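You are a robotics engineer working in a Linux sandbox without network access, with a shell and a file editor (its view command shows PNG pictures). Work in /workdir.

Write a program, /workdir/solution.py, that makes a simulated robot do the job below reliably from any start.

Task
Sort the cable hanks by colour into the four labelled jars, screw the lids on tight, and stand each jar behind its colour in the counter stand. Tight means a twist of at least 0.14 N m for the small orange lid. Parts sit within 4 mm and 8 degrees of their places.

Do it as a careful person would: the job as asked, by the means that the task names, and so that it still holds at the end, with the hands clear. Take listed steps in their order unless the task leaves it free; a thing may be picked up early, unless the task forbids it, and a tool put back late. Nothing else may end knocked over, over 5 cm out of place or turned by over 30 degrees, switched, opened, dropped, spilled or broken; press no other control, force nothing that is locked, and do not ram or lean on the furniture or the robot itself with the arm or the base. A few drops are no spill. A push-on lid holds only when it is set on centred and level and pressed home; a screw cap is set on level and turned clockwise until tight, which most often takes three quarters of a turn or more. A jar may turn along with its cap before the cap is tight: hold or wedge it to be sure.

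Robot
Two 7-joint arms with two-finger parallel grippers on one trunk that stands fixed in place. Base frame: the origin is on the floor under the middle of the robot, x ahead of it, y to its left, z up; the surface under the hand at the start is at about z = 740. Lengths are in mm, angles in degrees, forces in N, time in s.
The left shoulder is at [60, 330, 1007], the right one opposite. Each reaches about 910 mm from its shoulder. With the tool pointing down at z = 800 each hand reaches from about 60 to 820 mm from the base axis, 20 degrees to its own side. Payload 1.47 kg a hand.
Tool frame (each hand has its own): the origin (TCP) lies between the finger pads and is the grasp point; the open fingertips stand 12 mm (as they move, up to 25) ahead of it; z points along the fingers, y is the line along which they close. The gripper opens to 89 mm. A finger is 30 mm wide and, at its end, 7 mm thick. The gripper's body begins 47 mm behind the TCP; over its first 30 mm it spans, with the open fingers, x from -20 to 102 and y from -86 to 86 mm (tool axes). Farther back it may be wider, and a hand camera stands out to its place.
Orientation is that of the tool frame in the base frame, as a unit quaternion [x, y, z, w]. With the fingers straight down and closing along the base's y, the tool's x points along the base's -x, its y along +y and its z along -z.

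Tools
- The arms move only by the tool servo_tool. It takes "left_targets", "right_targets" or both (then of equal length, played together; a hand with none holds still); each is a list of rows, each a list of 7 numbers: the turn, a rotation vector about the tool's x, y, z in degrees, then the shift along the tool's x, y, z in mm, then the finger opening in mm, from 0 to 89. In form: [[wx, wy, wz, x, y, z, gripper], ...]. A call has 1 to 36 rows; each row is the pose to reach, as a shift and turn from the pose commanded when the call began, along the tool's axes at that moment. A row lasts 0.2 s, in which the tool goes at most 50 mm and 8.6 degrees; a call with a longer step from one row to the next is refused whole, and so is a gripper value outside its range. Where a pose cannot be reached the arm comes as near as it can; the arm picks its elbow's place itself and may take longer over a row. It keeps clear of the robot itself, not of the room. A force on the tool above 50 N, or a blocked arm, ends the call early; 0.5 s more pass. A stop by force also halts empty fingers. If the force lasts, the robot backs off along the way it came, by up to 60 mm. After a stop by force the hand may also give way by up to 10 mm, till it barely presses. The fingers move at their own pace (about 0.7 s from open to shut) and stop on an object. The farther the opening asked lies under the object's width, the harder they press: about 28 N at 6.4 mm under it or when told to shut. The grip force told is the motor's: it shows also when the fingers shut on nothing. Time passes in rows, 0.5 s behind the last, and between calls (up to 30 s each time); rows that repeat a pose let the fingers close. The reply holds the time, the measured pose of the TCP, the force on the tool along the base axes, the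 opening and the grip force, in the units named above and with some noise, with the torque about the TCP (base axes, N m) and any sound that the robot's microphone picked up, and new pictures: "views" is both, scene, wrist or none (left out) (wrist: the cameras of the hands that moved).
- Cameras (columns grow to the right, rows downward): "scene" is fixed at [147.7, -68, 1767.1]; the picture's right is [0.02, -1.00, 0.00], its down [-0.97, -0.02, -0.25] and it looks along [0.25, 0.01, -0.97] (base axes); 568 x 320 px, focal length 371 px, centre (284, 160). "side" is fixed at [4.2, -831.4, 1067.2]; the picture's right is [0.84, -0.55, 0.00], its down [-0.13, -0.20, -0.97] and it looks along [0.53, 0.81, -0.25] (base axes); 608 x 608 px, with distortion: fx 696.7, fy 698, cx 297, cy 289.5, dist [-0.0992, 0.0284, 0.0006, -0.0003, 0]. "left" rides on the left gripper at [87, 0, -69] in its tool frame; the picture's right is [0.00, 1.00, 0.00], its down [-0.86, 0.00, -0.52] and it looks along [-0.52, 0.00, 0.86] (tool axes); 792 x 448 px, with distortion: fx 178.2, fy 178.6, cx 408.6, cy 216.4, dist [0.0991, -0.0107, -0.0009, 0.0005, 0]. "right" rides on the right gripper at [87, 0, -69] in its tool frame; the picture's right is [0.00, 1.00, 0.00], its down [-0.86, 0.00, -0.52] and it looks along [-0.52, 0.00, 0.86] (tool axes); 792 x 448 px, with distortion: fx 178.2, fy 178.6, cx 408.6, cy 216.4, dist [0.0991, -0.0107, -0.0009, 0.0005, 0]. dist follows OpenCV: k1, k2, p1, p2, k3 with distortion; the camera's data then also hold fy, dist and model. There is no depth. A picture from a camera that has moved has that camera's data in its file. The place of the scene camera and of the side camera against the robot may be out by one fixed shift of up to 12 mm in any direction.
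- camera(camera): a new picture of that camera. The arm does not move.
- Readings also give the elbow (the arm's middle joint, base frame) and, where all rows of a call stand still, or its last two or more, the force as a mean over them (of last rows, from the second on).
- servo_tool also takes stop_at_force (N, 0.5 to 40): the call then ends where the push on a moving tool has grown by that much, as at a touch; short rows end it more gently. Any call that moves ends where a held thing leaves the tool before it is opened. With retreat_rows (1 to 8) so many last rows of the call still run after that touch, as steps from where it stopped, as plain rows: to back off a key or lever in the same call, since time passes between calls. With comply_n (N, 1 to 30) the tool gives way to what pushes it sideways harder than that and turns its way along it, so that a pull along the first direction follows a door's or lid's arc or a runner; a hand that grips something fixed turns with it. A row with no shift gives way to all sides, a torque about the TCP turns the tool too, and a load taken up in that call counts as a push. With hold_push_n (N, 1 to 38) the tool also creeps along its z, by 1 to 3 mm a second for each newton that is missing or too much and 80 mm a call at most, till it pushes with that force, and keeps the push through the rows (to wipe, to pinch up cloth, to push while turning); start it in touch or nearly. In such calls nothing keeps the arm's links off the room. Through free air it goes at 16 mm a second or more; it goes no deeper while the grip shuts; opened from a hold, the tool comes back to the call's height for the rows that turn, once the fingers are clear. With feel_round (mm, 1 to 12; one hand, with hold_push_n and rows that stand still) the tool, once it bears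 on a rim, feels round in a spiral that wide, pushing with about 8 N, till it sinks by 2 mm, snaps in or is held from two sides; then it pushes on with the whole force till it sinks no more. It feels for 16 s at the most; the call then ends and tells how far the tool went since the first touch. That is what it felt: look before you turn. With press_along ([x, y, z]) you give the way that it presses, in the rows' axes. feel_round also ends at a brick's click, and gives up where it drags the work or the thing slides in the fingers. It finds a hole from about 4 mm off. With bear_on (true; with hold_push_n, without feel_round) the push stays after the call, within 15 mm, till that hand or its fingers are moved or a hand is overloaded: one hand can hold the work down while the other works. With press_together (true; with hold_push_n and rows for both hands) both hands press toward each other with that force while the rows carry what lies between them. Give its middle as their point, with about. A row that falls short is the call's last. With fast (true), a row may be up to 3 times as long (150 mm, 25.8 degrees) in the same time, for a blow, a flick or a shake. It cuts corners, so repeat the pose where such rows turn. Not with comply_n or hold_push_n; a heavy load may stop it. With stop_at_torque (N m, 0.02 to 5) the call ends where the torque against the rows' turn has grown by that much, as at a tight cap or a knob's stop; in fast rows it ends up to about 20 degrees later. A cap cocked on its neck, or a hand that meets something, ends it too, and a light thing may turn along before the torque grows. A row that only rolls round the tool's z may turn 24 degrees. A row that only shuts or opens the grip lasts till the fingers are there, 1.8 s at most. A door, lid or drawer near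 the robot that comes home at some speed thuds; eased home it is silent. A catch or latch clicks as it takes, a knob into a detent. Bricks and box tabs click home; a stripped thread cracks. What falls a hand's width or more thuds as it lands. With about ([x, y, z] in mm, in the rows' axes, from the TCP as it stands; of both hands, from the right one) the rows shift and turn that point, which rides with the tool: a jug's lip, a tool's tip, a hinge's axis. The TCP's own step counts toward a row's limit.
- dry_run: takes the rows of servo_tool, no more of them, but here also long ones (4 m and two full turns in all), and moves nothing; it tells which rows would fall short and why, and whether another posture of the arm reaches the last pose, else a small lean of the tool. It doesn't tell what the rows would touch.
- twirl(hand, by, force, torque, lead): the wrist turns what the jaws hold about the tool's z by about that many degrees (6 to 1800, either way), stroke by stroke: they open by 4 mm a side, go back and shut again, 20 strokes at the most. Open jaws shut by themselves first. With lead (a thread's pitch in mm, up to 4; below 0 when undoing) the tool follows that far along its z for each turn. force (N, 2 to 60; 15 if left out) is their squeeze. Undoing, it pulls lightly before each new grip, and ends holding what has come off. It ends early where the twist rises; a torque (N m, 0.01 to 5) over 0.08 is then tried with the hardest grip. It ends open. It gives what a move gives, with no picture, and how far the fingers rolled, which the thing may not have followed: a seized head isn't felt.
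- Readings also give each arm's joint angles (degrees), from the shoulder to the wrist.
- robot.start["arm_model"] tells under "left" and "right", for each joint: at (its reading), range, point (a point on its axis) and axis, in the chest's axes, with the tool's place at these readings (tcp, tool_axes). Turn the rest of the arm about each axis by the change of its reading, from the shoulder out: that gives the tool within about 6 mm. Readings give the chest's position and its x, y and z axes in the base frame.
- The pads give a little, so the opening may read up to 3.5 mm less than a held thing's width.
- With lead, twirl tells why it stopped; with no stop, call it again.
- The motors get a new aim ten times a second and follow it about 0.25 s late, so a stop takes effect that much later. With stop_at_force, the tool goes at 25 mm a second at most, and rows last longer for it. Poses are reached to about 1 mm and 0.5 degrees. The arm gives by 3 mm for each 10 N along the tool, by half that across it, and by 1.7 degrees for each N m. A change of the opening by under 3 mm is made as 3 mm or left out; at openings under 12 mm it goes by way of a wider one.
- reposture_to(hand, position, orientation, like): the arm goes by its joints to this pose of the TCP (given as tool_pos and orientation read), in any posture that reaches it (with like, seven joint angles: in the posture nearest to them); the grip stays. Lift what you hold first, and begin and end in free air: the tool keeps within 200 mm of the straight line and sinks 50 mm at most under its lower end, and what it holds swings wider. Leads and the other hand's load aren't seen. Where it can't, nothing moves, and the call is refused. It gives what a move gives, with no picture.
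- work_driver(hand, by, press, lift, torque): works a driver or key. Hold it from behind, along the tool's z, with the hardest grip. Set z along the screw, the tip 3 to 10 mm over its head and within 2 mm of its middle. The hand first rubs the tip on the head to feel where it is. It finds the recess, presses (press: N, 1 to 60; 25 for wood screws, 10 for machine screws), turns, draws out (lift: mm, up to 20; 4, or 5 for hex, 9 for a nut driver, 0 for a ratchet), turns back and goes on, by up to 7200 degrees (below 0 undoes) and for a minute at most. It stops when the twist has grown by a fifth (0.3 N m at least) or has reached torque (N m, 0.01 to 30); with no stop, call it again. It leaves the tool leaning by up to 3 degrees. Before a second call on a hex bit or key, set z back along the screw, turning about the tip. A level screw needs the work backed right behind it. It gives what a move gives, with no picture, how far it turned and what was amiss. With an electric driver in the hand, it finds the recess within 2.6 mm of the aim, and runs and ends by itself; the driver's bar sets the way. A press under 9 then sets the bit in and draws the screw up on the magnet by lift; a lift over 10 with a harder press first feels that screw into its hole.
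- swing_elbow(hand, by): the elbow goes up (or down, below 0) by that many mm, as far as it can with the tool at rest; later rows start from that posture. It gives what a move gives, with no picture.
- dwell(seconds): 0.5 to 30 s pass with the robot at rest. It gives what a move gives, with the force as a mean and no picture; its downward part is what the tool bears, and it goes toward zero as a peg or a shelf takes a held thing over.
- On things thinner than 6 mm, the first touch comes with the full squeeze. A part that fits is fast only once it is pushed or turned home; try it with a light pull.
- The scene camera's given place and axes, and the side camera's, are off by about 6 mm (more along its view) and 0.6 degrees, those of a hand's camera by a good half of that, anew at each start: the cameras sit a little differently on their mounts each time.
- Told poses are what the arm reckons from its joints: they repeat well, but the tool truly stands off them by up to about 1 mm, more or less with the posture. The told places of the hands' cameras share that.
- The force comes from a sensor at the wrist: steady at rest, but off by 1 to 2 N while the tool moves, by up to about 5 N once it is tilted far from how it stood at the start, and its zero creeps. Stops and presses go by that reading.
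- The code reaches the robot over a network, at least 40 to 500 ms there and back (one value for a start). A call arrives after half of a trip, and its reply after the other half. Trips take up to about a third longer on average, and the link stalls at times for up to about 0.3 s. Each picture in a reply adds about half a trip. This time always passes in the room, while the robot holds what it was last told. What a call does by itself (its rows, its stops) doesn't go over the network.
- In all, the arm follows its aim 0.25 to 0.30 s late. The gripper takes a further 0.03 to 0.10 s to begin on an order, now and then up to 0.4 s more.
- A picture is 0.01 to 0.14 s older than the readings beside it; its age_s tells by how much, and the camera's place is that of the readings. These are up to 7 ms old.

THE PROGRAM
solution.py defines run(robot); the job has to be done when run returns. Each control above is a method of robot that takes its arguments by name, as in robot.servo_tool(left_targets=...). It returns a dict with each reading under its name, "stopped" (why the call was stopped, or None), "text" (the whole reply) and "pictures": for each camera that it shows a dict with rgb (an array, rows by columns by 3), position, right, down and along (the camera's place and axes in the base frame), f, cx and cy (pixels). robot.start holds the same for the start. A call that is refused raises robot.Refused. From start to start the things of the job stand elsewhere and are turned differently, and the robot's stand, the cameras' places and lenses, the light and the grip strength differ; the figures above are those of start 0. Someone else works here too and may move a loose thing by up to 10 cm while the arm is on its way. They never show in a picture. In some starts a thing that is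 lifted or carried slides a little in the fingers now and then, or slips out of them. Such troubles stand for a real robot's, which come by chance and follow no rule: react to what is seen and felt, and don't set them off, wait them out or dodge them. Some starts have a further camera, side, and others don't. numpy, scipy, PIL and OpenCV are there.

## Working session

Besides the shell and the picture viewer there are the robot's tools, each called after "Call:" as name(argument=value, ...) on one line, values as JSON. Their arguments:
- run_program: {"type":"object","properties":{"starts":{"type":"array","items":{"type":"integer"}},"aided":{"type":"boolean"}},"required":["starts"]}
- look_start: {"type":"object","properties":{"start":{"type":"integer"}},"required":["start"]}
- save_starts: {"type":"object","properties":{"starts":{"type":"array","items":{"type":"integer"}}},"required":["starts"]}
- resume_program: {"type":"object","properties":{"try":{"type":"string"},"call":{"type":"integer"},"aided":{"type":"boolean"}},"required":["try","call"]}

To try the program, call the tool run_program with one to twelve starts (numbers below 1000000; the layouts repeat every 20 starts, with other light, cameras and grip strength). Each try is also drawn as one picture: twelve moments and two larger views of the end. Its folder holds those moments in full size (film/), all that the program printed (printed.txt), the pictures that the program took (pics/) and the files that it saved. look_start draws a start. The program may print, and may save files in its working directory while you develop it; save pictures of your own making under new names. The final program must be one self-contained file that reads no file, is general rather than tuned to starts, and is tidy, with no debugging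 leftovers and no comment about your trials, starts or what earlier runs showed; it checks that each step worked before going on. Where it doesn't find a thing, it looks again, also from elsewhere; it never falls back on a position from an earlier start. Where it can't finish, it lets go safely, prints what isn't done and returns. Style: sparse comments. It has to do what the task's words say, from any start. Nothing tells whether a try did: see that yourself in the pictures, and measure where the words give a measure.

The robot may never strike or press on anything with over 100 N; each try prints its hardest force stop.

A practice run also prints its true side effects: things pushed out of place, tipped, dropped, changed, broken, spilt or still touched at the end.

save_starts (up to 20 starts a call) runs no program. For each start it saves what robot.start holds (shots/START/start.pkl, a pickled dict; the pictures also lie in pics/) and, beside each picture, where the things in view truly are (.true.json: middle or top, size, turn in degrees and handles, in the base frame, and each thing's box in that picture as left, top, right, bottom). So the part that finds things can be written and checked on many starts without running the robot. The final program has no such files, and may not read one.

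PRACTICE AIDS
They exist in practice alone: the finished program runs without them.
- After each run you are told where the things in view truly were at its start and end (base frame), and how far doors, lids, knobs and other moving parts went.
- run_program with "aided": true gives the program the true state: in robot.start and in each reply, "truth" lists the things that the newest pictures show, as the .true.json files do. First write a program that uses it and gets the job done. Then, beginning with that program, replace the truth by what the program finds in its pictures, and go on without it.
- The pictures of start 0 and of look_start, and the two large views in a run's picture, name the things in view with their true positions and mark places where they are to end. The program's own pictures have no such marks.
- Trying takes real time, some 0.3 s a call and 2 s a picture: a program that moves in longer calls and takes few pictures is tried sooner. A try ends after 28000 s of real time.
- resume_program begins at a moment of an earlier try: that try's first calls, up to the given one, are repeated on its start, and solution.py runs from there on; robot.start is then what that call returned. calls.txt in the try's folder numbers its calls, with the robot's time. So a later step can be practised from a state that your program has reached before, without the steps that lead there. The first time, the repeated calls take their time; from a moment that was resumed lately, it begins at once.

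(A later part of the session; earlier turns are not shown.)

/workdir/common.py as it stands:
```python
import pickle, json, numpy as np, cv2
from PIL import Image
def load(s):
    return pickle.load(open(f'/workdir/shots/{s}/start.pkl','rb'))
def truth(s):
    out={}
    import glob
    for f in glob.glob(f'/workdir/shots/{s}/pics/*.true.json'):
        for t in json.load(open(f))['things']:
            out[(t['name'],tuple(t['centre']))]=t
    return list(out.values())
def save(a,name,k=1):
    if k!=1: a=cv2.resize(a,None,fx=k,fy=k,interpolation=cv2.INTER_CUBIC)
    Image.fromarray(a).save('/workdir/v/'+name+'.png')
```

View /workdir/v/side0.png

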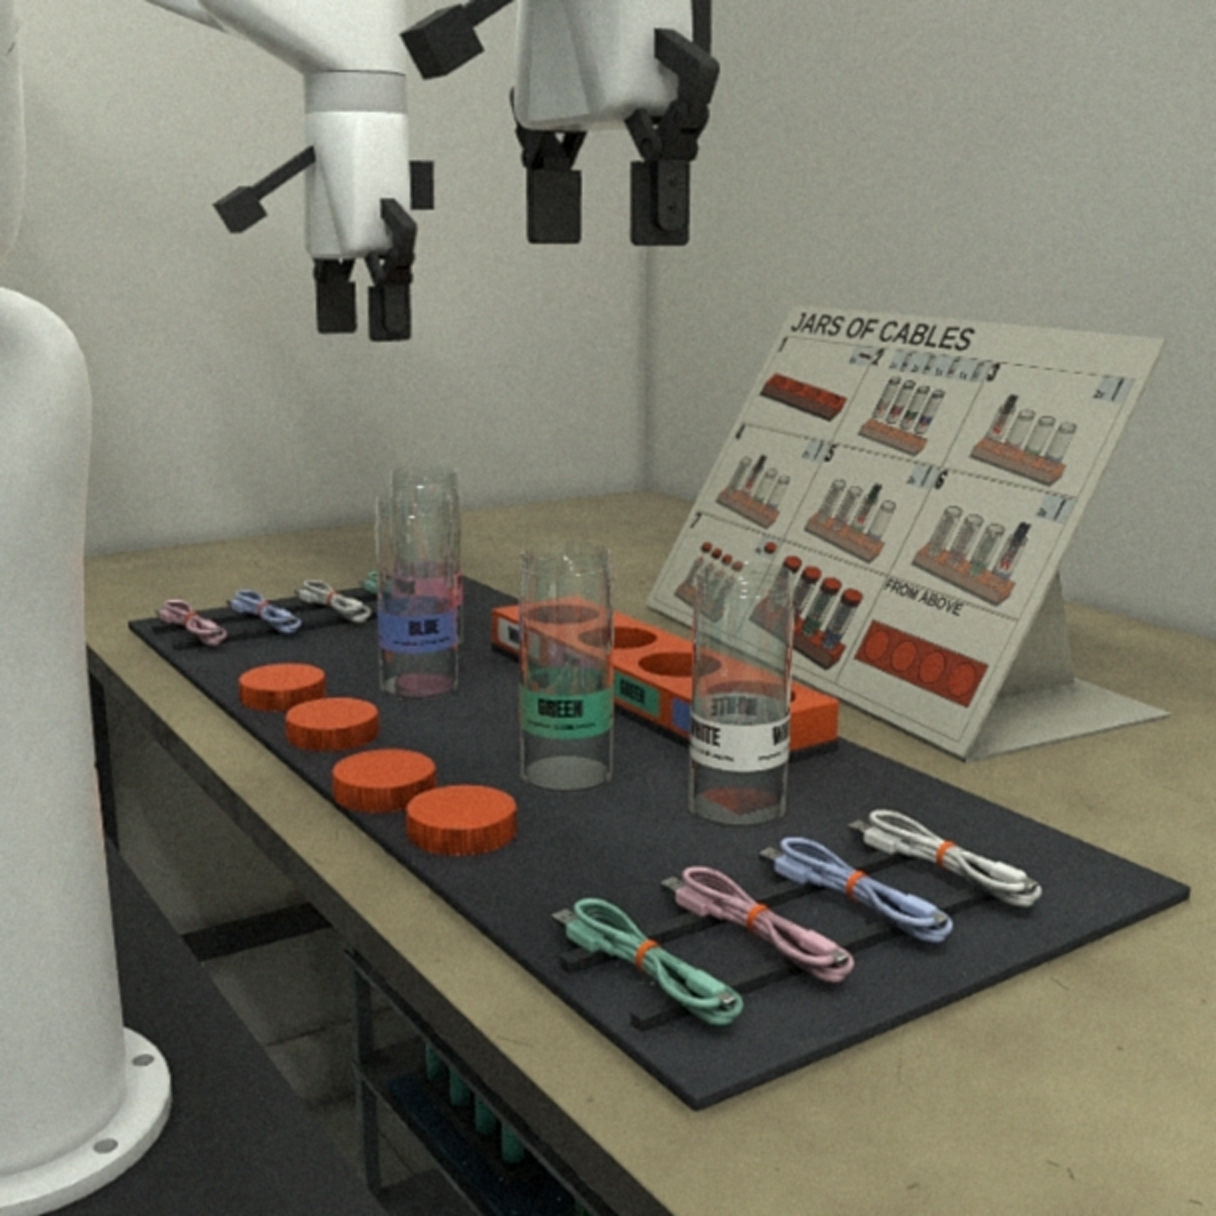

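View /workdir/v/scene0.png

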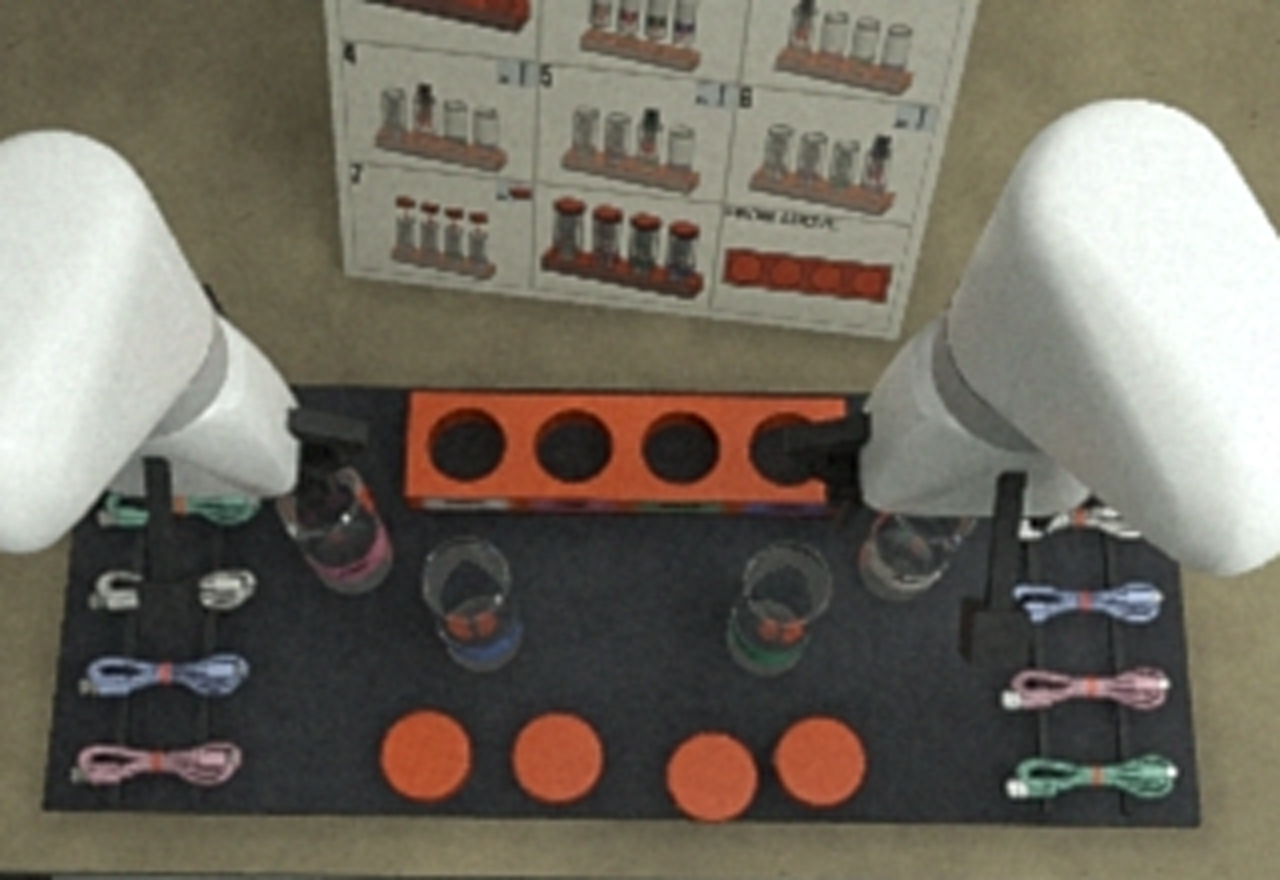

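```bash
cd /workdir; python3 -c "
from common import *
ims=[load(s)['pictures']['scene']['rgb'] for s in range(20)]
print([i.shape for i in ims])
ims=[cv2.resize(i,(568,320)) for i in ims]
save(np.vstack([np.hstack(ims[r*3:r*3+3]) for r in range(4)]),'scenesA')
ims.append(ims[0])
save(np.vstack([np.hstack(ims[r*3:r*3+3]) for r in range(4,7)]),'scenesB')
ims=[load(s)['pictures']['side']['rgb'] for s in range(20)]
print([i.shape for i in ims])
ims=[cv2.resize(i,(400,400)) for i in ims]
save(np.vstack([np.hstack(ims[r*5:r*5+5]) for r in range(4)]),'sides')
for s in range(20):
    p=load(s)['pictures']
    print(s,[ (k,p[k]['rgb'].shape,p[k]['f'],p[k]['cx'],p[k]['cy'],p[k].get('dist')) for k in ('left','right')])
"
```

```text
[(320, 568, 3), (320, 568, 3), (320, 568, 3), (320, 568, 3), (320, 568, 3), (320, 568, 3), (320, 568, 3), (320, 568, 3), (320, 568, 3), (320, 568, 3), (320, 568, 3), (320, 568, 3), (320, 568, 3), (320, 568, 3), (320, 568, 3), (320, 568, 3), (320, 568, 3), (320, 568, 3), (320, 568, 3), (320, 568, 3)]
[(608, 608, 3), (608, 608, 3), (608, 608, 3), (608, 608, 3), (608, 608, 3), (608, 608, 3), (608, 608, 3), (608, 608, 3), (608, 608, 3), (608, 608, 3), (608, 608, 3), (608, 608, 3), (608, 608, 3), (608, 608, 3), (608, 608, 3), (608, 608, 3), (608, 608, 3), (608, 608, 3), (608, 608, 3), (608, 608, 3)]
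0 [('left', (448, 792, 3), 178.2, 408.6, 216.4, array([ 0.0991, -0.0107, -0.0009,  0.0005,  0.    ])), ('right', (448, 792, 3), 178.2, 408.6, 216.4, array([ 0.0991, -0.0107, -0.0009,  0.0005,  0.    ]))]
1 [('left', (448, 792, 3), 178.2, 408.6, 216.4, array([ 0.0991, -0.0107, -0.0009,  0.0005,  0.    ])), ('right', (448, 792, 3), 178.2, 408.6, 216.4, array([ 0.0991, -0.0107, -0.0009,  0.0005,  0.    ]))]
2 [('left', (448, 792, 3), 178.2, 408.6, 216.4, array([ 0.0991, -0.0107, -0.0009,  0.0005,  0.    ])), ('right', (448, 792, 3), 178.2, 408.6, 216.4, array([ 0.0991, -0.0107, -0.0009,  0.0005,  0.    ]))]
3 [('left', (448, 792, 3), 178.2, 408.6, 216.4, array([ 0.0991, -0.0107, -0.0009,  0.0005,  0.    ])), ('right', (448, 792, 3), 178.2, 408.6, 216.4, array([ 0.0991, -0.0107, -0.0009,  0.0005,  0.    ]))]
4 [('left', (448, 792, 3), 178.2, 408.6, 216.4, array([ 0.0991, -0.0107, -0.0009,  0.0005,  0.    ])), ('right', (448, 792, 3), 178.2, 408.6, 216.4, array([ 0.0991, -0.0107, -0.0009,  0.0005,  0.    ]))]
5 [('left', (448, 792, 3), 178.2, 408.6, 216.4, array([ 0.0991, -0.0107, -0.0009,  0.0005,  0.    ])), ('right', (448, 792, 3), 178.2, 408.6, 216.4, array([ 0.0991, -0.0107, -0.0009,  0.0005,  0.    ]))]
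6 [('left', (448, 792, 3), 178.2, 408.6, 216.4, array([ 0.0991, -0.0107, -0.0009,  0.0005,  0.    ])), ('right', (448, 792, 3), 178.2, 408.6, 216.4, array([ 0.0991, -0.0107, -0.0009,  0.0005,  0.    ]))]
7 [('left', (448, 792, 3), 178.2, 408.6, 216.4, array([ 0.0991, -0.0107, -0.0009,  0.0005,  0.    ])), ('right', (448, 792, 3), 178.2, 408.6, 216.4, array([ 0.0991, -0.0107, -0.0009,  0.0005,  0.    ]))]
8 [('left', (448, 792, 3), 178.2, 408.6, 216.4, array([ 0.0991, -0.0107, -0.0009,  0.0005,  0.    ])), ('right', (448, 792, 3), 178.2, 408.6, 216.4, array([ 0.0991, -0.0107, -0.0009,  0.0005,  0.    ]))]
9 [('left', (448, 792, 3), 178.2, 408.6, 216.4, array([ 0.0991, -0.0107, -0.0009,  0.0005,  0.    ])), ('right', (448, 792, 3), 178.2, 408.6, 216.4, array([ 0.0991, -0.0107, -0.0009,  0.0005,  0.    ]))]
10 [('left', (448, 792, 3), 178.2, 408.6, 216.4, array([ 0.0991, -0.0107, -0.0009,  0.0005,  0.    ])), ('right', (448, 792, 3), 178.2, 408.6, 216.4, array([ 0.0991, -0.0107, -0.0009,  0.0005,  0.    ]))]
11 [('left', (448, 792, 3), 178.2, 408.6, 216.4, array([ 0.0991, -0.0107, -0.0009,  0.0005,  0.    ])), ('right', (448, 792, 3), 178.2, 408.6, 216.4, array([ 0.0991, -0.0107, -0.0009,  0.0005,  0.    ]))]
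12 [('left', (448, 792, 3), 178.2, 408.6, 216.4, array([ 0.0991, -0.0107, -0.0009,  0.0005,  0.    ])), ('right', (448, 792, 3), 178.2, 408.6, 216.4, array([ 0.0991, -0.0107, -0.0009,  0.0005,  0.    ]))]
13 [('left', (448, 792, 3), 178.2, 408.6, 216.4, array([ 0.0991, -0.0107, -0.0009,  0.0005,  0.    ])), ('right', (448, 792, 3), 178.2, 408.6, 216.4, array([ 0.0991, -0.0107, -0.0009,  0.0005,  0.    ]))]
14 [('left', (448, 792, 3), 178.2, 408.6, 216.4, array([ 0.0991, -0.0107, -0.0009,  0.0005,  0.    ])), ('right', (448, 792, 3), 178.2, 408.6, 216.4, array([ 0.0991, -0.0107, -0.0009,  0.0005,  0.    ]))]
15 [('left', (448, 792, 3), 178.2, 408.6, 216.4, array([ 0.0991, -0.0107, -0.0009,  0.0005,  0.    ])), ('right', (448, 792, 3), 178.2, 408.6, 216.4, array([ 0.0991, -0.0107, -0.0009,  0.0005,  0.    ]))]
16 [('left', (448, 792, 3), 178.2, 408.6, 216.4, array([ 0.0991, -0.0107, -0.0009,  0.0005,  0.    ])), ('right', (448, 792, 3), 178.2, 408.6, 216.4, array([ 0.0991, -0.0107, -0.0009,  0.0005,  0.    ]))]
17 [('left', (448, 792, 3), 178.2, 408.6, 216.4, array([ 0.0991, -0.0107, -0.0009,  0.0005,  0.    ])), ('right', (448, 792, 3), 178.2, 408.6, 216.4, array([ 0.0991, -0.0107, -0.0009,  0.0005,  0.    ]))]
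18 [('left', (448, 792, 3), 178.2, 408.6, 216.4, array([ 0.0991, -0.0107, -0.0009,  0.0005,  0.    ])), ('right', (448, 792, 3), 178.2, 408.6, 216.4, array([ 0.0991, -0.0107, -0.0009,  0.0005,  0.    ]))]
19 [('left', (448, 792, 3), 178.2, 408.6, 216.4, array([ 0.0991, -0.0107, -0.0009,  0.0005,  0.    ])), ('right', (448, 792, 3), 178.2, 408.6, 216.4, array([ 0.0991, -0.0107, -0.0009,  0.0005,  0.    ]))]
```

View /workdir/v/scenesA.png

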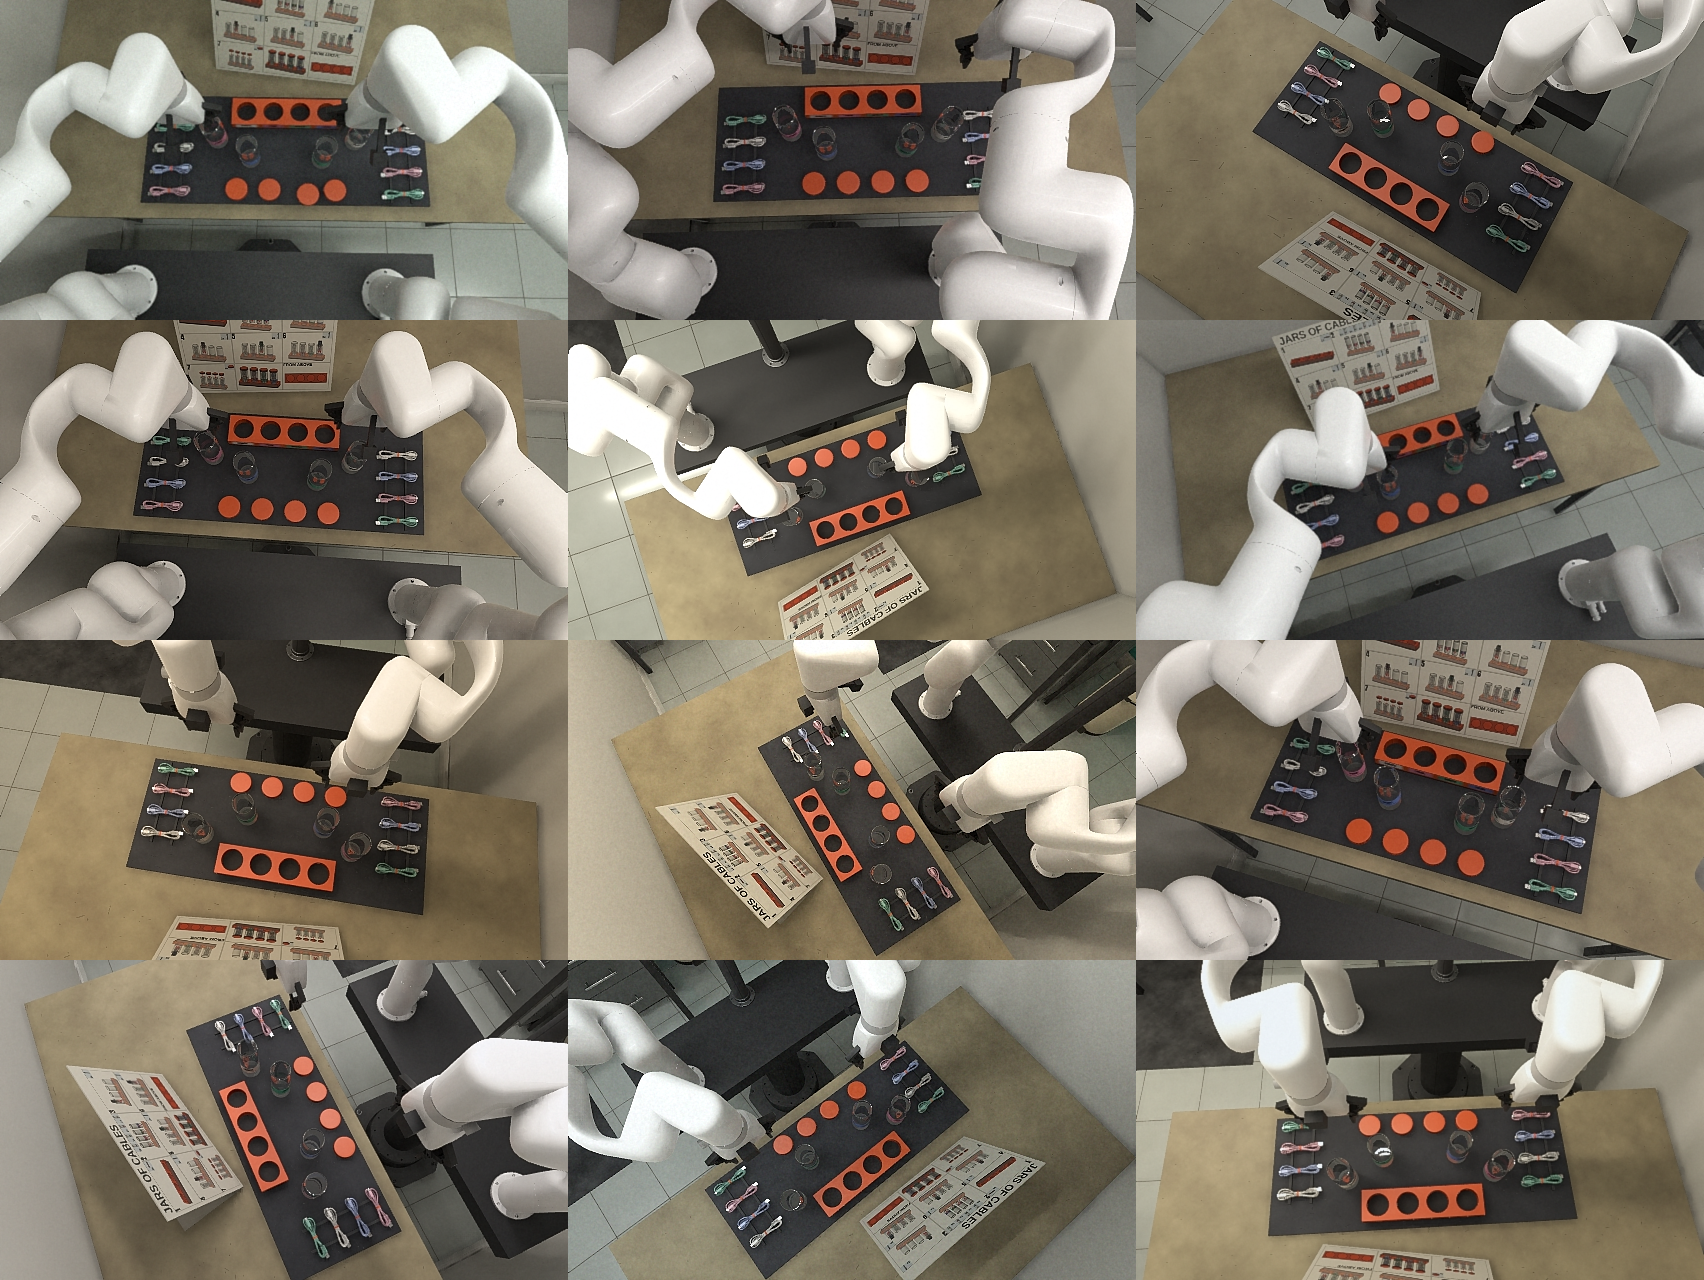

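View /workdir/v/sides.png

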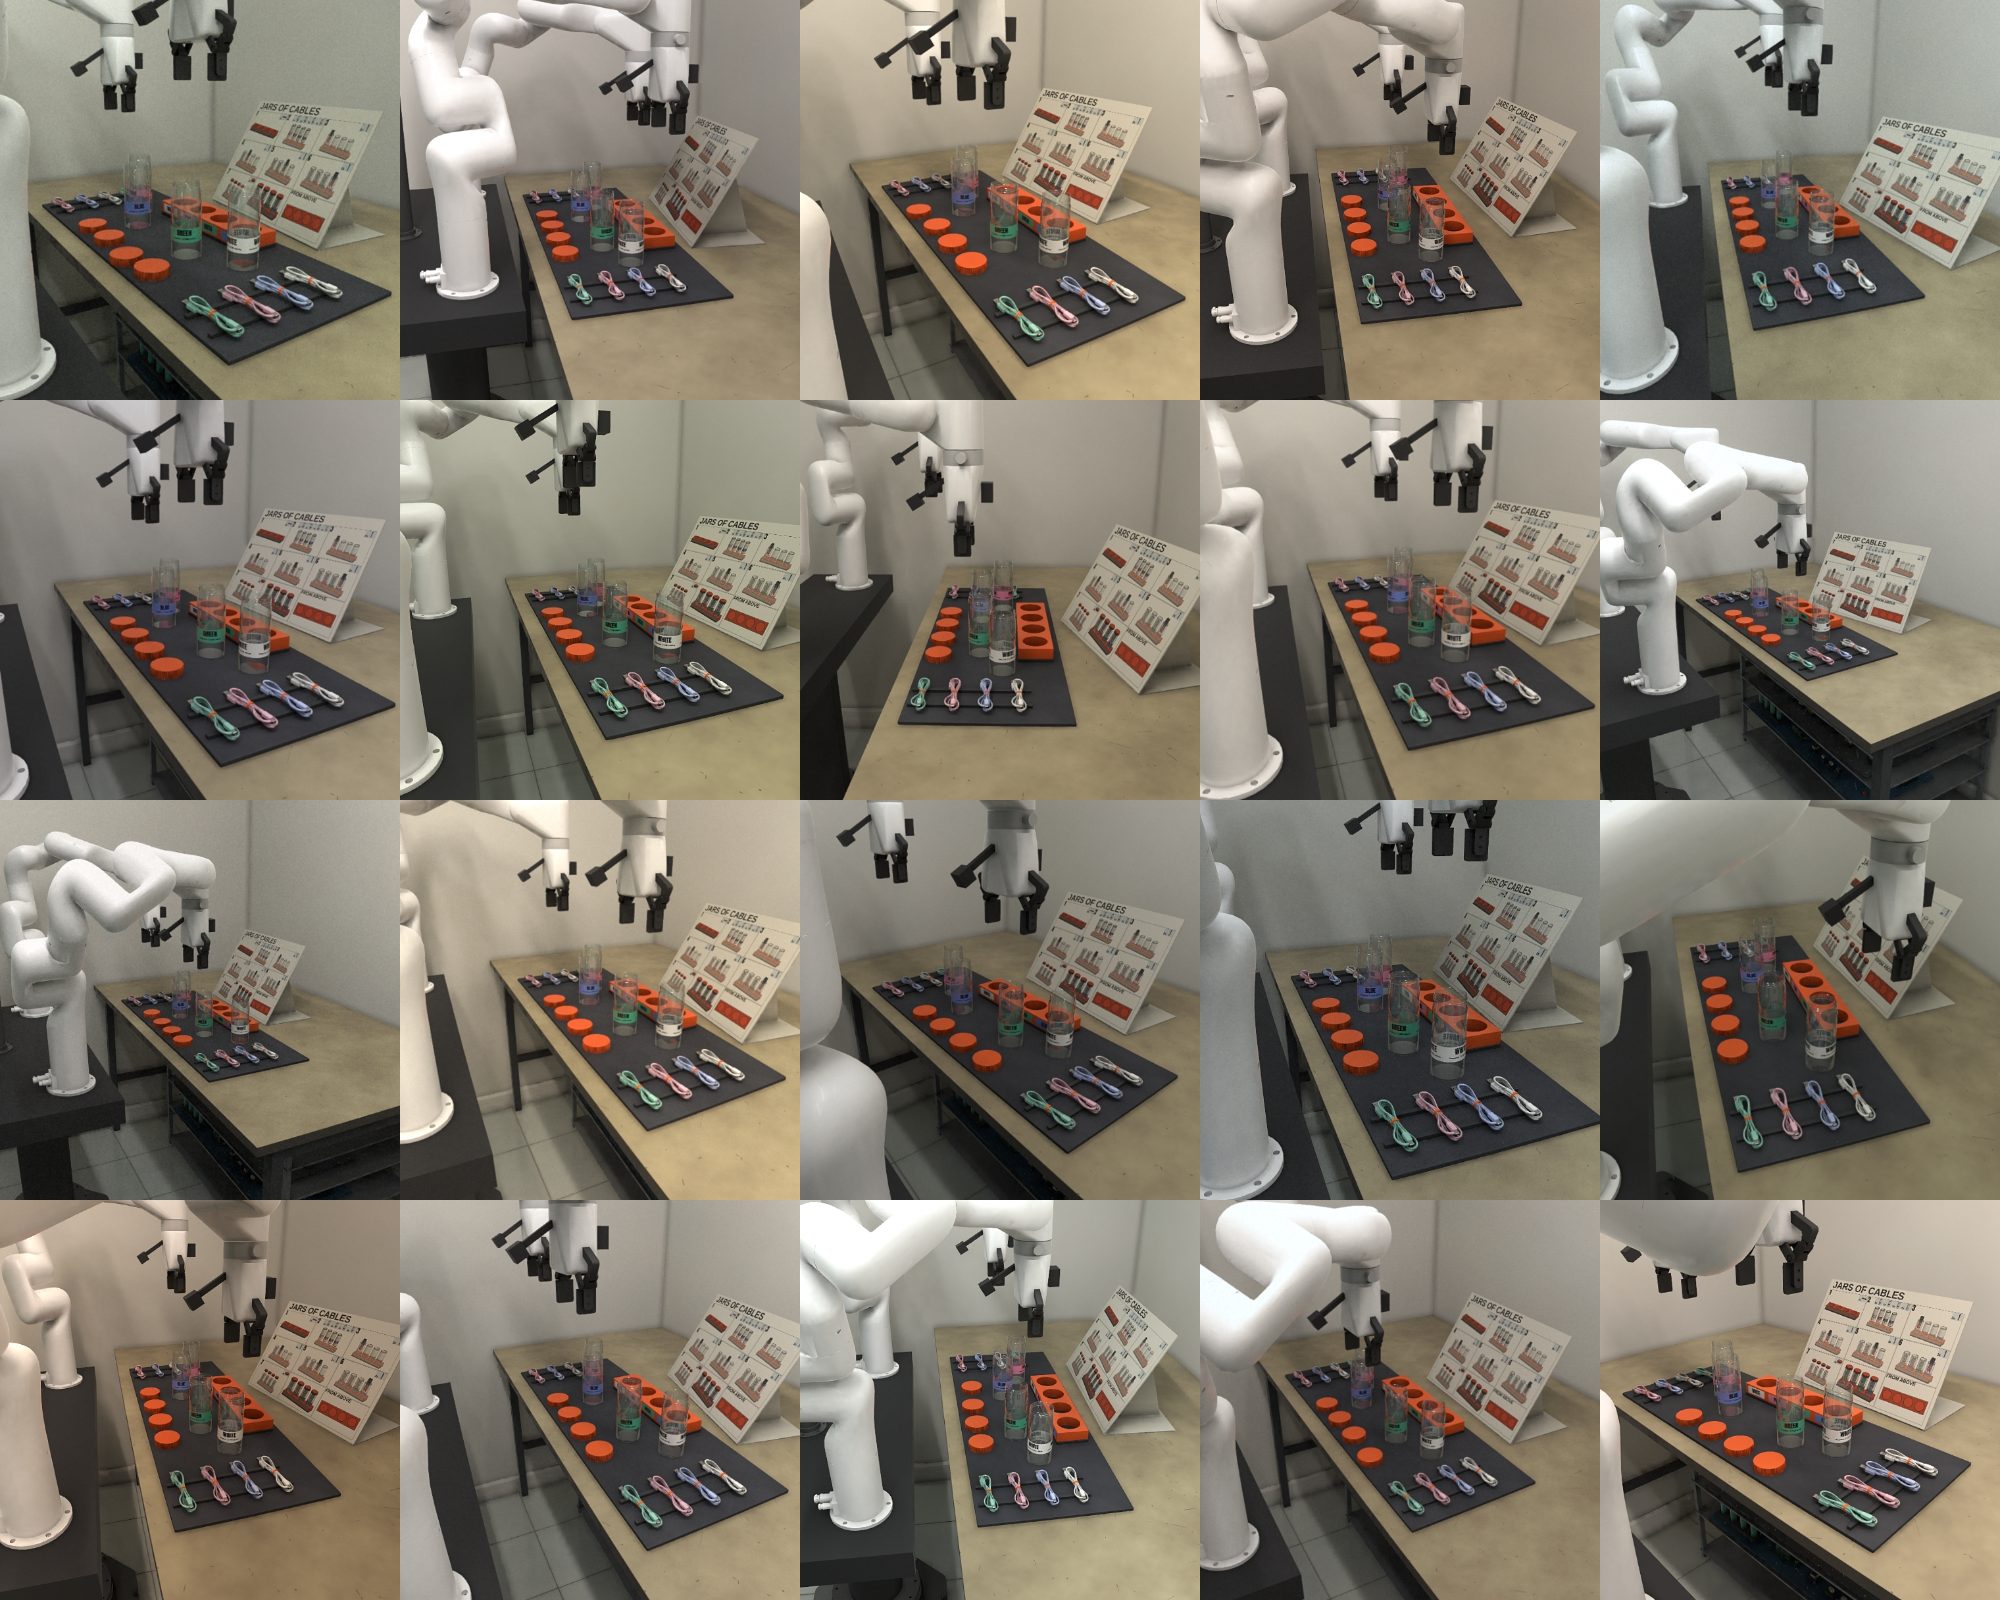

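```bash
cd /workdir; cat > base.py <<'E'
import numpy as np, cv2, pickle
from scipy.spatial.transform import Rotation as Rot

def rz(a): return Rot.from_euler('z', a, degrees=True).as_matrix()
def ry(a): return Rot.from_euler('y', a, degrees=True).as_matrix()
def rx(a): return Rot.from_euler('x', a, degrees=True).as_matrix()
DOWN = np.diag([1., -1., -1.])   # fingers down, camera toward +x

def tool(heading, tilt=0., roll=0.):
    """camera side toward heading; fingers swung toward heading by tilt"""
    return rz(heading) @ ry(-tilt) @ DOWN @ rz(roll)

class Bot:
    def __init__(s, robot):
        s.r = robot; s.last = robot.start; s.grip = {h: 89. for h in ('left', 'right')}; s.n = 0; s.log=[]
    def pose(s, h):
        return np.array(s.last[h + '_tool_pos'], float), Rot.from_quat(s.last[h + '_orientation']).as_matrix()
    def call(s, name, **k):
        r = getattr(s.r, name)(**k)
        if 'left_tool_pos' in r: s.last = r
        return r
    def show(s, h, tag=''):
        r = s.last
        print(tag, h, 't', r['time'], 'p', r[h + '_tool_pos'], 'q', r[h + '_joint angles'], 'F', r[h + '_force'], 'T', r[h + '_ft_torque'], 'w', r[h + '_gripper_width'], r[h + '_grip_force'], 'stop', r['stopped'])
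    def move(s, h, p=None, R=None, grip=None, step=40., astep=8., **k):
        for _ in range(4):
            p0, R0 = s.pose(h)
            p = p0 if p is None else np.array(p, float); R = R0 if R is None else R
            if grip is not None: s.grip[h] = grip
            w = Rot.from_matrix(R0.T @ R).as_rotvec(degrees=True); d = R0.T @ (p - p0)
            n = int(max(1, np.ceil(np.linalg.norm(w) / astep), np.ceil(np.linalg.norm(d) / step)))
            rows = [[*(w * i / n).tolist(), *(d * i / n).tolist(), s.grip[h]] for i in range(1, n + 1)]
            r = s.call('servo_tool', **{h + '_targets': rows[:36]}, **k)
            if n <= 36 or r['stopped']: break
        return r
    def fingers(s, h, g, n=1):
        s.grip[h] = g
        return s.call('servo_tool', **{h + '_targets': [[0, 0, 0, 0, 0, 0, g]] * n})
    def snap(s, cam, tag):
        r = s.r.camera(camera=cam)
        p = r['pictures'][cam]
        pickle.dump(dict(r), open(f'{s.n:03d}_{tag}_{cam}.pkl', 'wb')); s.n += 1
        return p
E
cat > exp1.py <<'E'
def run(robot):
    import os,time
    print(os.getcwd(), os.listdir('.'), [a for a in dir(robot) if not a.startswith('_')])
    b = Bot(robot)
    print(robot.start.get('truth'))
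    r = b.call('reposture_to', hand='right', position=[330,-330,1050], orientation=Rot.from_matrix(tool(0)).as_quat().tolist(), like=[0,-20,0,60,0,80,0])
    print(r['text']); print(r.keys())
    r = b.call('reposture_to', hand='left', position=[330,200,1050], orientation=Rot.from_matrix(tool(0)).as_quat().tolist(), like=[-20,-20,0,60,0,80,0])
    b.show('left')
    b.snap('scene','a'); b.snap('left','a'); b.snap('right','a')
    b.move('right',[400,-385,830]); b.show('right'); b.snap('right','hank')
    b.move('right',[400,-385,960]); b.show('right')
    b.move('right',[420,-260,940]); b.show('right'); b.snap('right','jar')
    b.move('right',[400,-65,960], tool(0,30)); b.show('right'); b.snap('right','stand')
    b.move('right',[460,-65,860], tool(0,30)); b.show('right'); b.snap('right','stand')
    b.move('right',[460,-65,1000], tool(0,30)); b.show('right')
    b.move('right',[600,-65,1000], tool(0,65)); b.show('right'); b.snap('right','board')
    r=b.call('dry_run', right_targets=[[0,0,0,0,0,200,89],[0,0,0,0,0,400,89]]); print(r)
    r=robot.camera(camera='side'); print(r.keys(), r['text'])
E
cat base.py exp1.py > solution.py
```

```text
(no output)
```

Call:
run_program(starts=[0], aided=true)

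```text
start 0: the program ran to its end; ended at 22 s after 19 calls; force stops 0; side effects: none; picture: runs/003_start0/film.png
truly, at the start (base frame, mm): white labelled jar middle [473.0, -260.0, 818.0], turned -90.0 degrees; white cable hank middle [444.0, 255.0, 762.0], turned 94.0 degrees; white cable hank middle [506.0, -385.0, 762.0], turned 94.0 degrees; pink labelled jar middle [473.0, 130.0, 818.0], turned -65.0 degrees; pink cable hank middle [320.0, 255.0, 762.0], turned 94.0 degrees; pink cable hank middle [382.0, -385.0, 762.0], turned 94.0 degrees; green labelled jar middle [418.0, -165.0, 818.0], turned -40.0 degrees; green cable hank middle [506.0, 255.0, 762.0], turned 94.0 degrees; green cable hank middle [320.0, -385.0, 762.0], turned 94.0 degrees; blue labelled jar middle [418.0, 35.0, 818.0], turned -15.0 degrees; blue cable hank middle [382.0, 255.0, 762.0], turned 94.0 degrees; blue cable hank middle [444.0, -385.0, 762.0], turned 94.0 degrees; small orange lid middle [328.0, 70.0, 756.0], turned 90.0 degrees; small orange lid middle [328.0, -20.0, 756.0], turned 120.0 degrees; small orange lid middle [316.0, -126.0, 756.0], turned 83.0 degrees; small orange lid middle [328.0, -200.0, 756.0], turned -180.0 degrees
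truly, at the end (base frame, mm): white labelled jar middle [473.0, -260.0, 818.0], turned -90.0 degrees; white cable hank middle [444.0, 255.0, 762.0], turned 94.0 degrees; white cable hank middle [506.0, -385.0, 762.0], turned 94.0 degrees; pink labelled jar middle [473.0, 130.0, 818.0], turned -65.0 degrees; pink cable hank middle [320.0, 255.0, 762.0], turned 94.0 degrees; pink cable hank middle [382.0, -385.0, 762.0], turned 94.0 degrees; green labelled jar middle [418.0, -165.0, 818.0], turned -40.0 degrees; green cable hank middle [506.0, 255.0, 762.0], turned 94.0 degrees; green cable hank middle [320.0, -385.0, 762.0], turned 94.0 degrees; blue labelled jar middle [418.0, 35.0, 818.0], turned -15.0 degrees; blue cable hank middle [382.0, 255.0, 762.0], turned 94.0 degrees; blue cable hank middle [444.0, -385.0, 762.0], turned 94.0 degrees; small orange lid middle [328.0, 70.0, 756.0], turned 90.0 degrees; small orange lid middle [328.0, -20.0, 756.0], turned 120.0 degrees; small orange lid middle [316.0, -126.0, 756.0], turned 83.0 degrees; small orange lid middle [328.0, -200.0, 756.0], turned -180.0 degrees
o clear posture reaches the last pose from here)', 'truth': [{'name': 'white labelled jar', 'centre': [473.0, -260.0, 818.0], 'size': [55.0, 55.0, 140.0], 'yaw': -90.0, 'tilt': 0, 'foot_top_z': [748.0, 888.0]}, {'name': 'white cable hank', 'centre': [444.0, 255.0, 762.0], 'size': [14.0, 28.0, 113.0], 'yaw': 94.0, 'tilt': 90, 'foot_top_z': [755.0, 769.0]}, {'name': 'white cable hank', 'centre': [506.0, -385.0, 762.0], 'size': [14.0, 28.0, 113.0], 'yaw': 94.0, 'tilt': 90, 'foot_top_z': [755.0, 769.0]}, {'name': 'pink labelled jar', 'centre': [473.0, 130.0, 818.0], 'size': [55.0, 55.0, 140.0], 'yaw': -65.0, 'tilt': 0, 'foot_top_z': [748.0, 888.0]}, {'name':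 'pink cable hank', 'centre': [320.0, 255.0, 762.0], 'size': [14.0, 28.0, 113.0], 'yaw': 94.0, 'tilt': 90, 'foot_top_z': [755.0, 769.0]}, {'name': 'pink cable hank', 'centre': [382.0, -385.0, 762.0], 'size': [14.0, 28.0, 113.0], 'yaw': 94.0, 'tilt': 90, 'foot_top_z': [755.0, 769.0]}, {'name': 'green labelled jar', 'centre': [418.0, -165.0, 818.0], 'size': [55.0, 55.0, 140.0], 'yaw': -40.0, 'tilt': 0, 'foot_top_z': [748.0, 888.0]}, {'name': 'green cable hank', 'centre': [506.0, 255.0, 762.0], 'size': [14.0, 28.0, 113.0], 'yaw': 94.0, 'tilt': 90, 'foot_top_z': [755.0, 769.0]}, {'name': 'green cable hank', 'centre': [320.0, -385.0, 762.0], 'size': [14.0, 28.0, 113.0], 'yaw': 94.0, 'tilt': 90, 'foot_top_z': [755.0, 769.0]}, {'name': 'blue labelled jar', 'centre': [418.0, 35.0, 818.0], 'size': [55.0, 55.0, 140.0], 'yaw': -15.0, 'tilt': 0, 'foot_top_z': [748.0, 888.0]}, {'name': 'blue cable hank', 'centre': [382.0, 255.0, 762.0], 'size': [14.0, 28.0, 113.0], 'yaw': 94.0, 'tilt': 90, 'foot_top_z': [755.0, 769.0]}, {'name': 'blue cable hank', 'centre': [444.0, -385.0, 762.0], 'size': [14.0, 28.0, 113.0], 'yaw': 94.0, 'tilt': 90, 'foot_top_z': [755.0, 769.0]}, {'name': 'small orange lid', 'centre': [328.0, 70.0, 756.0], 'size': [59.0, 59.0, 16.0], 'yaw': 90.0, 'tilt': 0, 'foot_top_z': [748.0, 764.0]}, {'name': 'small orange lid', 'centre': [328.0, -20.0, 756.0], 'size': [59.0, 59.0, 16.0], 'yaw': 120.0, 'tilt': 0, 'foot_top_z': [748.0, 764.0]}, {'name': 'small orange lid', 'centre': [316.0, -126.0, 756.0], 'size': [59.0, 59.0, 16.0], 'yaw': 83.0, 'tilt': 0, 'foot_top_z': [748.0, 764.0]}, {'name': 'small orange lid', 'centre': [328.0, -200.0, 756.0], 'size': [59.0, 59.0, 16.0], 'yaw': -180.0, 'tilt': 0, 'foot_top_z': [748.0, 764.0]}], 'pictures': {}}
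dict_keys(['stopped', 'text', 'taken', 'truth', 'pictures']) taken
```

```bash
cd /workdir; ls -R runs/003_start0 | head -70; cut -c1-420 runs/003_start0/printed.txt; cat runs/003_start0/calls.txt | cut -c1-200
```

```text
runs/003_start0:
000_a_scene.pkl
001_a_left.pkl
002_a_right.pkl
003_hank_right.pkl
004_jar_right.pkl
005_stand_right.pkl
006_stand_right.pkl
007_board_right.pkl
calls.txt
film
film.png
pics
printed.txt
solution.py

runs/003_start0/film:
00_0s.png
01_0s.png
02_8s.png
03_8s.png
04_8s.png
05_8s.png
06_14s.png
07_14s.png
08_19s.png
09_19s.png
10_22s.png
11_22s.png

runs/003_start0/pics:
000_left.json
000_left.png
000_right.json
000_right.png
000_scene.json
000_scene.png
000_side.json
000_side.png
004_scene.json
004_scene.png
005_left.json
005_left.png
006_right.json
006_right.png
008_right.json
008_right.png
012_right.json
012_right.png
014_right.json
014_right.png
016_right.json
016_right.png
020_right.json
020_right.png
022_side.json
022_side.png
/workdir/runs/003_start0 ['.link', 'solution.py', 'printed.txt', 'pics'] ['Refused', 'start']
[{'name': 'white labelled jar', 'centre': [473.0, -260.0, 818.0], 'size': [55.0, 55.0, 140.0], 'yaw': -90.0, 'tilt': 0, 'foot_top_z': [748.0, 888.0]}, {'name': 'white cable hank', 'centre': [444.0, 255.0, 762.0], 'size': [14.0, 28.0, 113.0], 'yaw': 94.0, 'tilt': 90, 'foot_top_z': [755.0, 769.0]}, {'name': 'white cable hank', 'centre': [506.0, -385.0, 762.0], 'size': [14.0, 28.0, 113.0], 'yaw': 94.0, 'tilt': 90, 'foot
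time: 4.3
left_tool_pos: [436.2, 154.6, 1003.0]
left_orientation: [-0.001, 1.0, 0.0, 0.0]
left_force: [0.3, -0.1, 0.2]
left_ft_torque: [0.02, 0.04, 0.0]
left_gripper_width: 88.8
left_grip_force: 0.1
left_joint angles: [39.5, -12.0, -13.4, 123.3, -3.0, 68.4, -152.4]
left_elbow: [59.0, 345.8, 1304.1]
right_tool_pos: [329.8, -330.2, 1049.7]
right_orientation: [1.0, -0.001, 0.0, 0.001]
right_force: [0.0, 0.4, -0.1]
right_ft_torque: [-0.06, 0.0, 0.0]
right_gripper_width: 88.8
right_grip_force: 0.0
right_joint angles: [65.5, -61.1, -37.8, 135.7, -32.8, 97.9, 40.0]
right_elbow: [-9.0, -557.8, 1184.8]
chest position: [0.0, -0.0, 1006.9]
chest axes: [[1.0, 0.0, 0.0], [0.0, 1.0, 0.0], [0.0, 0.0, 1.0]]
dict_keys(['stopped', 'text', 'time', 'left_tool_pos', 'left_orientation', 'left_force', 'left_ft_torque', 'left_gripper_width', 'left_grip_force', 'left_joint angles', 'left_elbow', 'right_tool_pos', 'right_orientation', 'right_force', 'right_ft_torque', 'right_gripper_width', 'right_grip_force', 'right_joint angles', 'right_elbow', 'chest position', 'chest axes', 'truth', 'pictures'])
 left t 7.8 p [330.0, 199.6, 1050.0] q [-50.3, -62.6, 43.7, 131.1, 38.8, 100.4, -18.3] F [0.1, -0.2, 0.3] T [0.03, 0.0, 0.0] w 88.8 0.0 stop None
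 right t 10.5 p [400.1, -384.2, 829.9] q [72.2, -56.3, -79.9, 147.3, -62.5, 67.5, 36.9] F [-0.3, 0.5, -0.1] T [-0.07, -0.05, 0.0] w 88.8 0.0 stop None
 right t 12.3 p [399.3, -384.9, 960.5] q [67.6, -57.8, -58.4, 137.6, -46.5, 84.6, 32.4] F [0.2, -0.1, -0.2] T [0.02, 0.04, 0.0] w 88.8 0.1 stop None
 right t 13.8 p [419.9, -259.6, 939.6] q [85.5, -45.6, -62.8, 136.7, -41.6, 73.7, 46.1] F [0.0, 0.7, 0.0] T [-0.1, -0.01, 0.0] w 88.8 0.1 stop None
 right t 15.7 p [399.0, -65.5, 961.3] q [92.8, -27.3, -43.2, 143.3, -57.1, 50.7, 85.5] F [0.1, 0.0, 0.7] T [0.01, 0.06, 0.02] w 88.8 0.0 stop None
 right t 17.3 p [460.1, -65.2, 860.0] q [92.4, 3.6, -57.6, 141.6, -50.8, 18.1, 81.8] F [-0.4, 0.4, 0.5] T [-0.02, -0.02, 0.02] w 88.8 0.1 stop None
 right t 19.0 p [459.7, -65.5, 999.3] q [95.0, -22.1, -50.1, 132.6, -51.4, 50.0, 74.1] F [-0.3, 0.1, 0.3] T [0.02, -0.01, 0.02] w 88.8 0.0 stop None
 right t 20.9 p [600.6, -64.1, 1001.0] q [85.0, 7.8, -56.1, 123.2, -106.1, 24.0, 126.9] F [-0.3, 0.6, 0.3] T [0.01, 0.03, -0.03] w 88.8 0.0 stop None
{'stopped': None, 'text': 'right hand would fall short: row 2 (row 2: the arm is stretched; short by 58.0 mm and 0.0 degrees; no clear posture reaches the last pose from here)', 'right hand would fall short': 'row 2 (row 2: the arm is stretched; short by 58.0 mm and 0.0 degrees; no clear posture reaches the last pose from here)', 'truth': [{'name': 'white labelled jar', 'centre': [473.0, -260.0, 818.0], 'size': [55.0
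dict_keys(['stopped', 'text', 'taken', 'truth', 'pictures']) taken
1 4.3 s reposture_to
2 7.8 s reposture_to
3 8.0 s camera
4 8.3 s camera
5 8.5 s camera
6 10.5 s servo_tool
7 10.7 s camera
8 12.3 s servo_tool
9 13.8 s servo_tool
10 13.9 s camera
11 15.7 s servo_tool
12 15.9 s camera
13 17.3 s servo_tool
14 17.4 s camera
15 19.0 s servo_tool
16 20.9 s servo_tool
17 21.0 s camera
18 21.3 s dry_run
19 21.4 s camera
```

```bash
cd /workdir; python3 -c "
from common import *
d='runs/003_start0/pics/'
ims=[np.array(Image.open(d+n+'.png').convert('RGB')) for n in ['006_right','008_right','012_right','014_right','016_right','020_right']]
save(np.vstack([np.hstack(ims[r*2:r*2+2]) for r in range(3)]),'a')
save(ims[5][0:330,200:620],'board',4)
save(ims[1][0:330,250:570],'hank',4)
"
```

```text
(no output)
```

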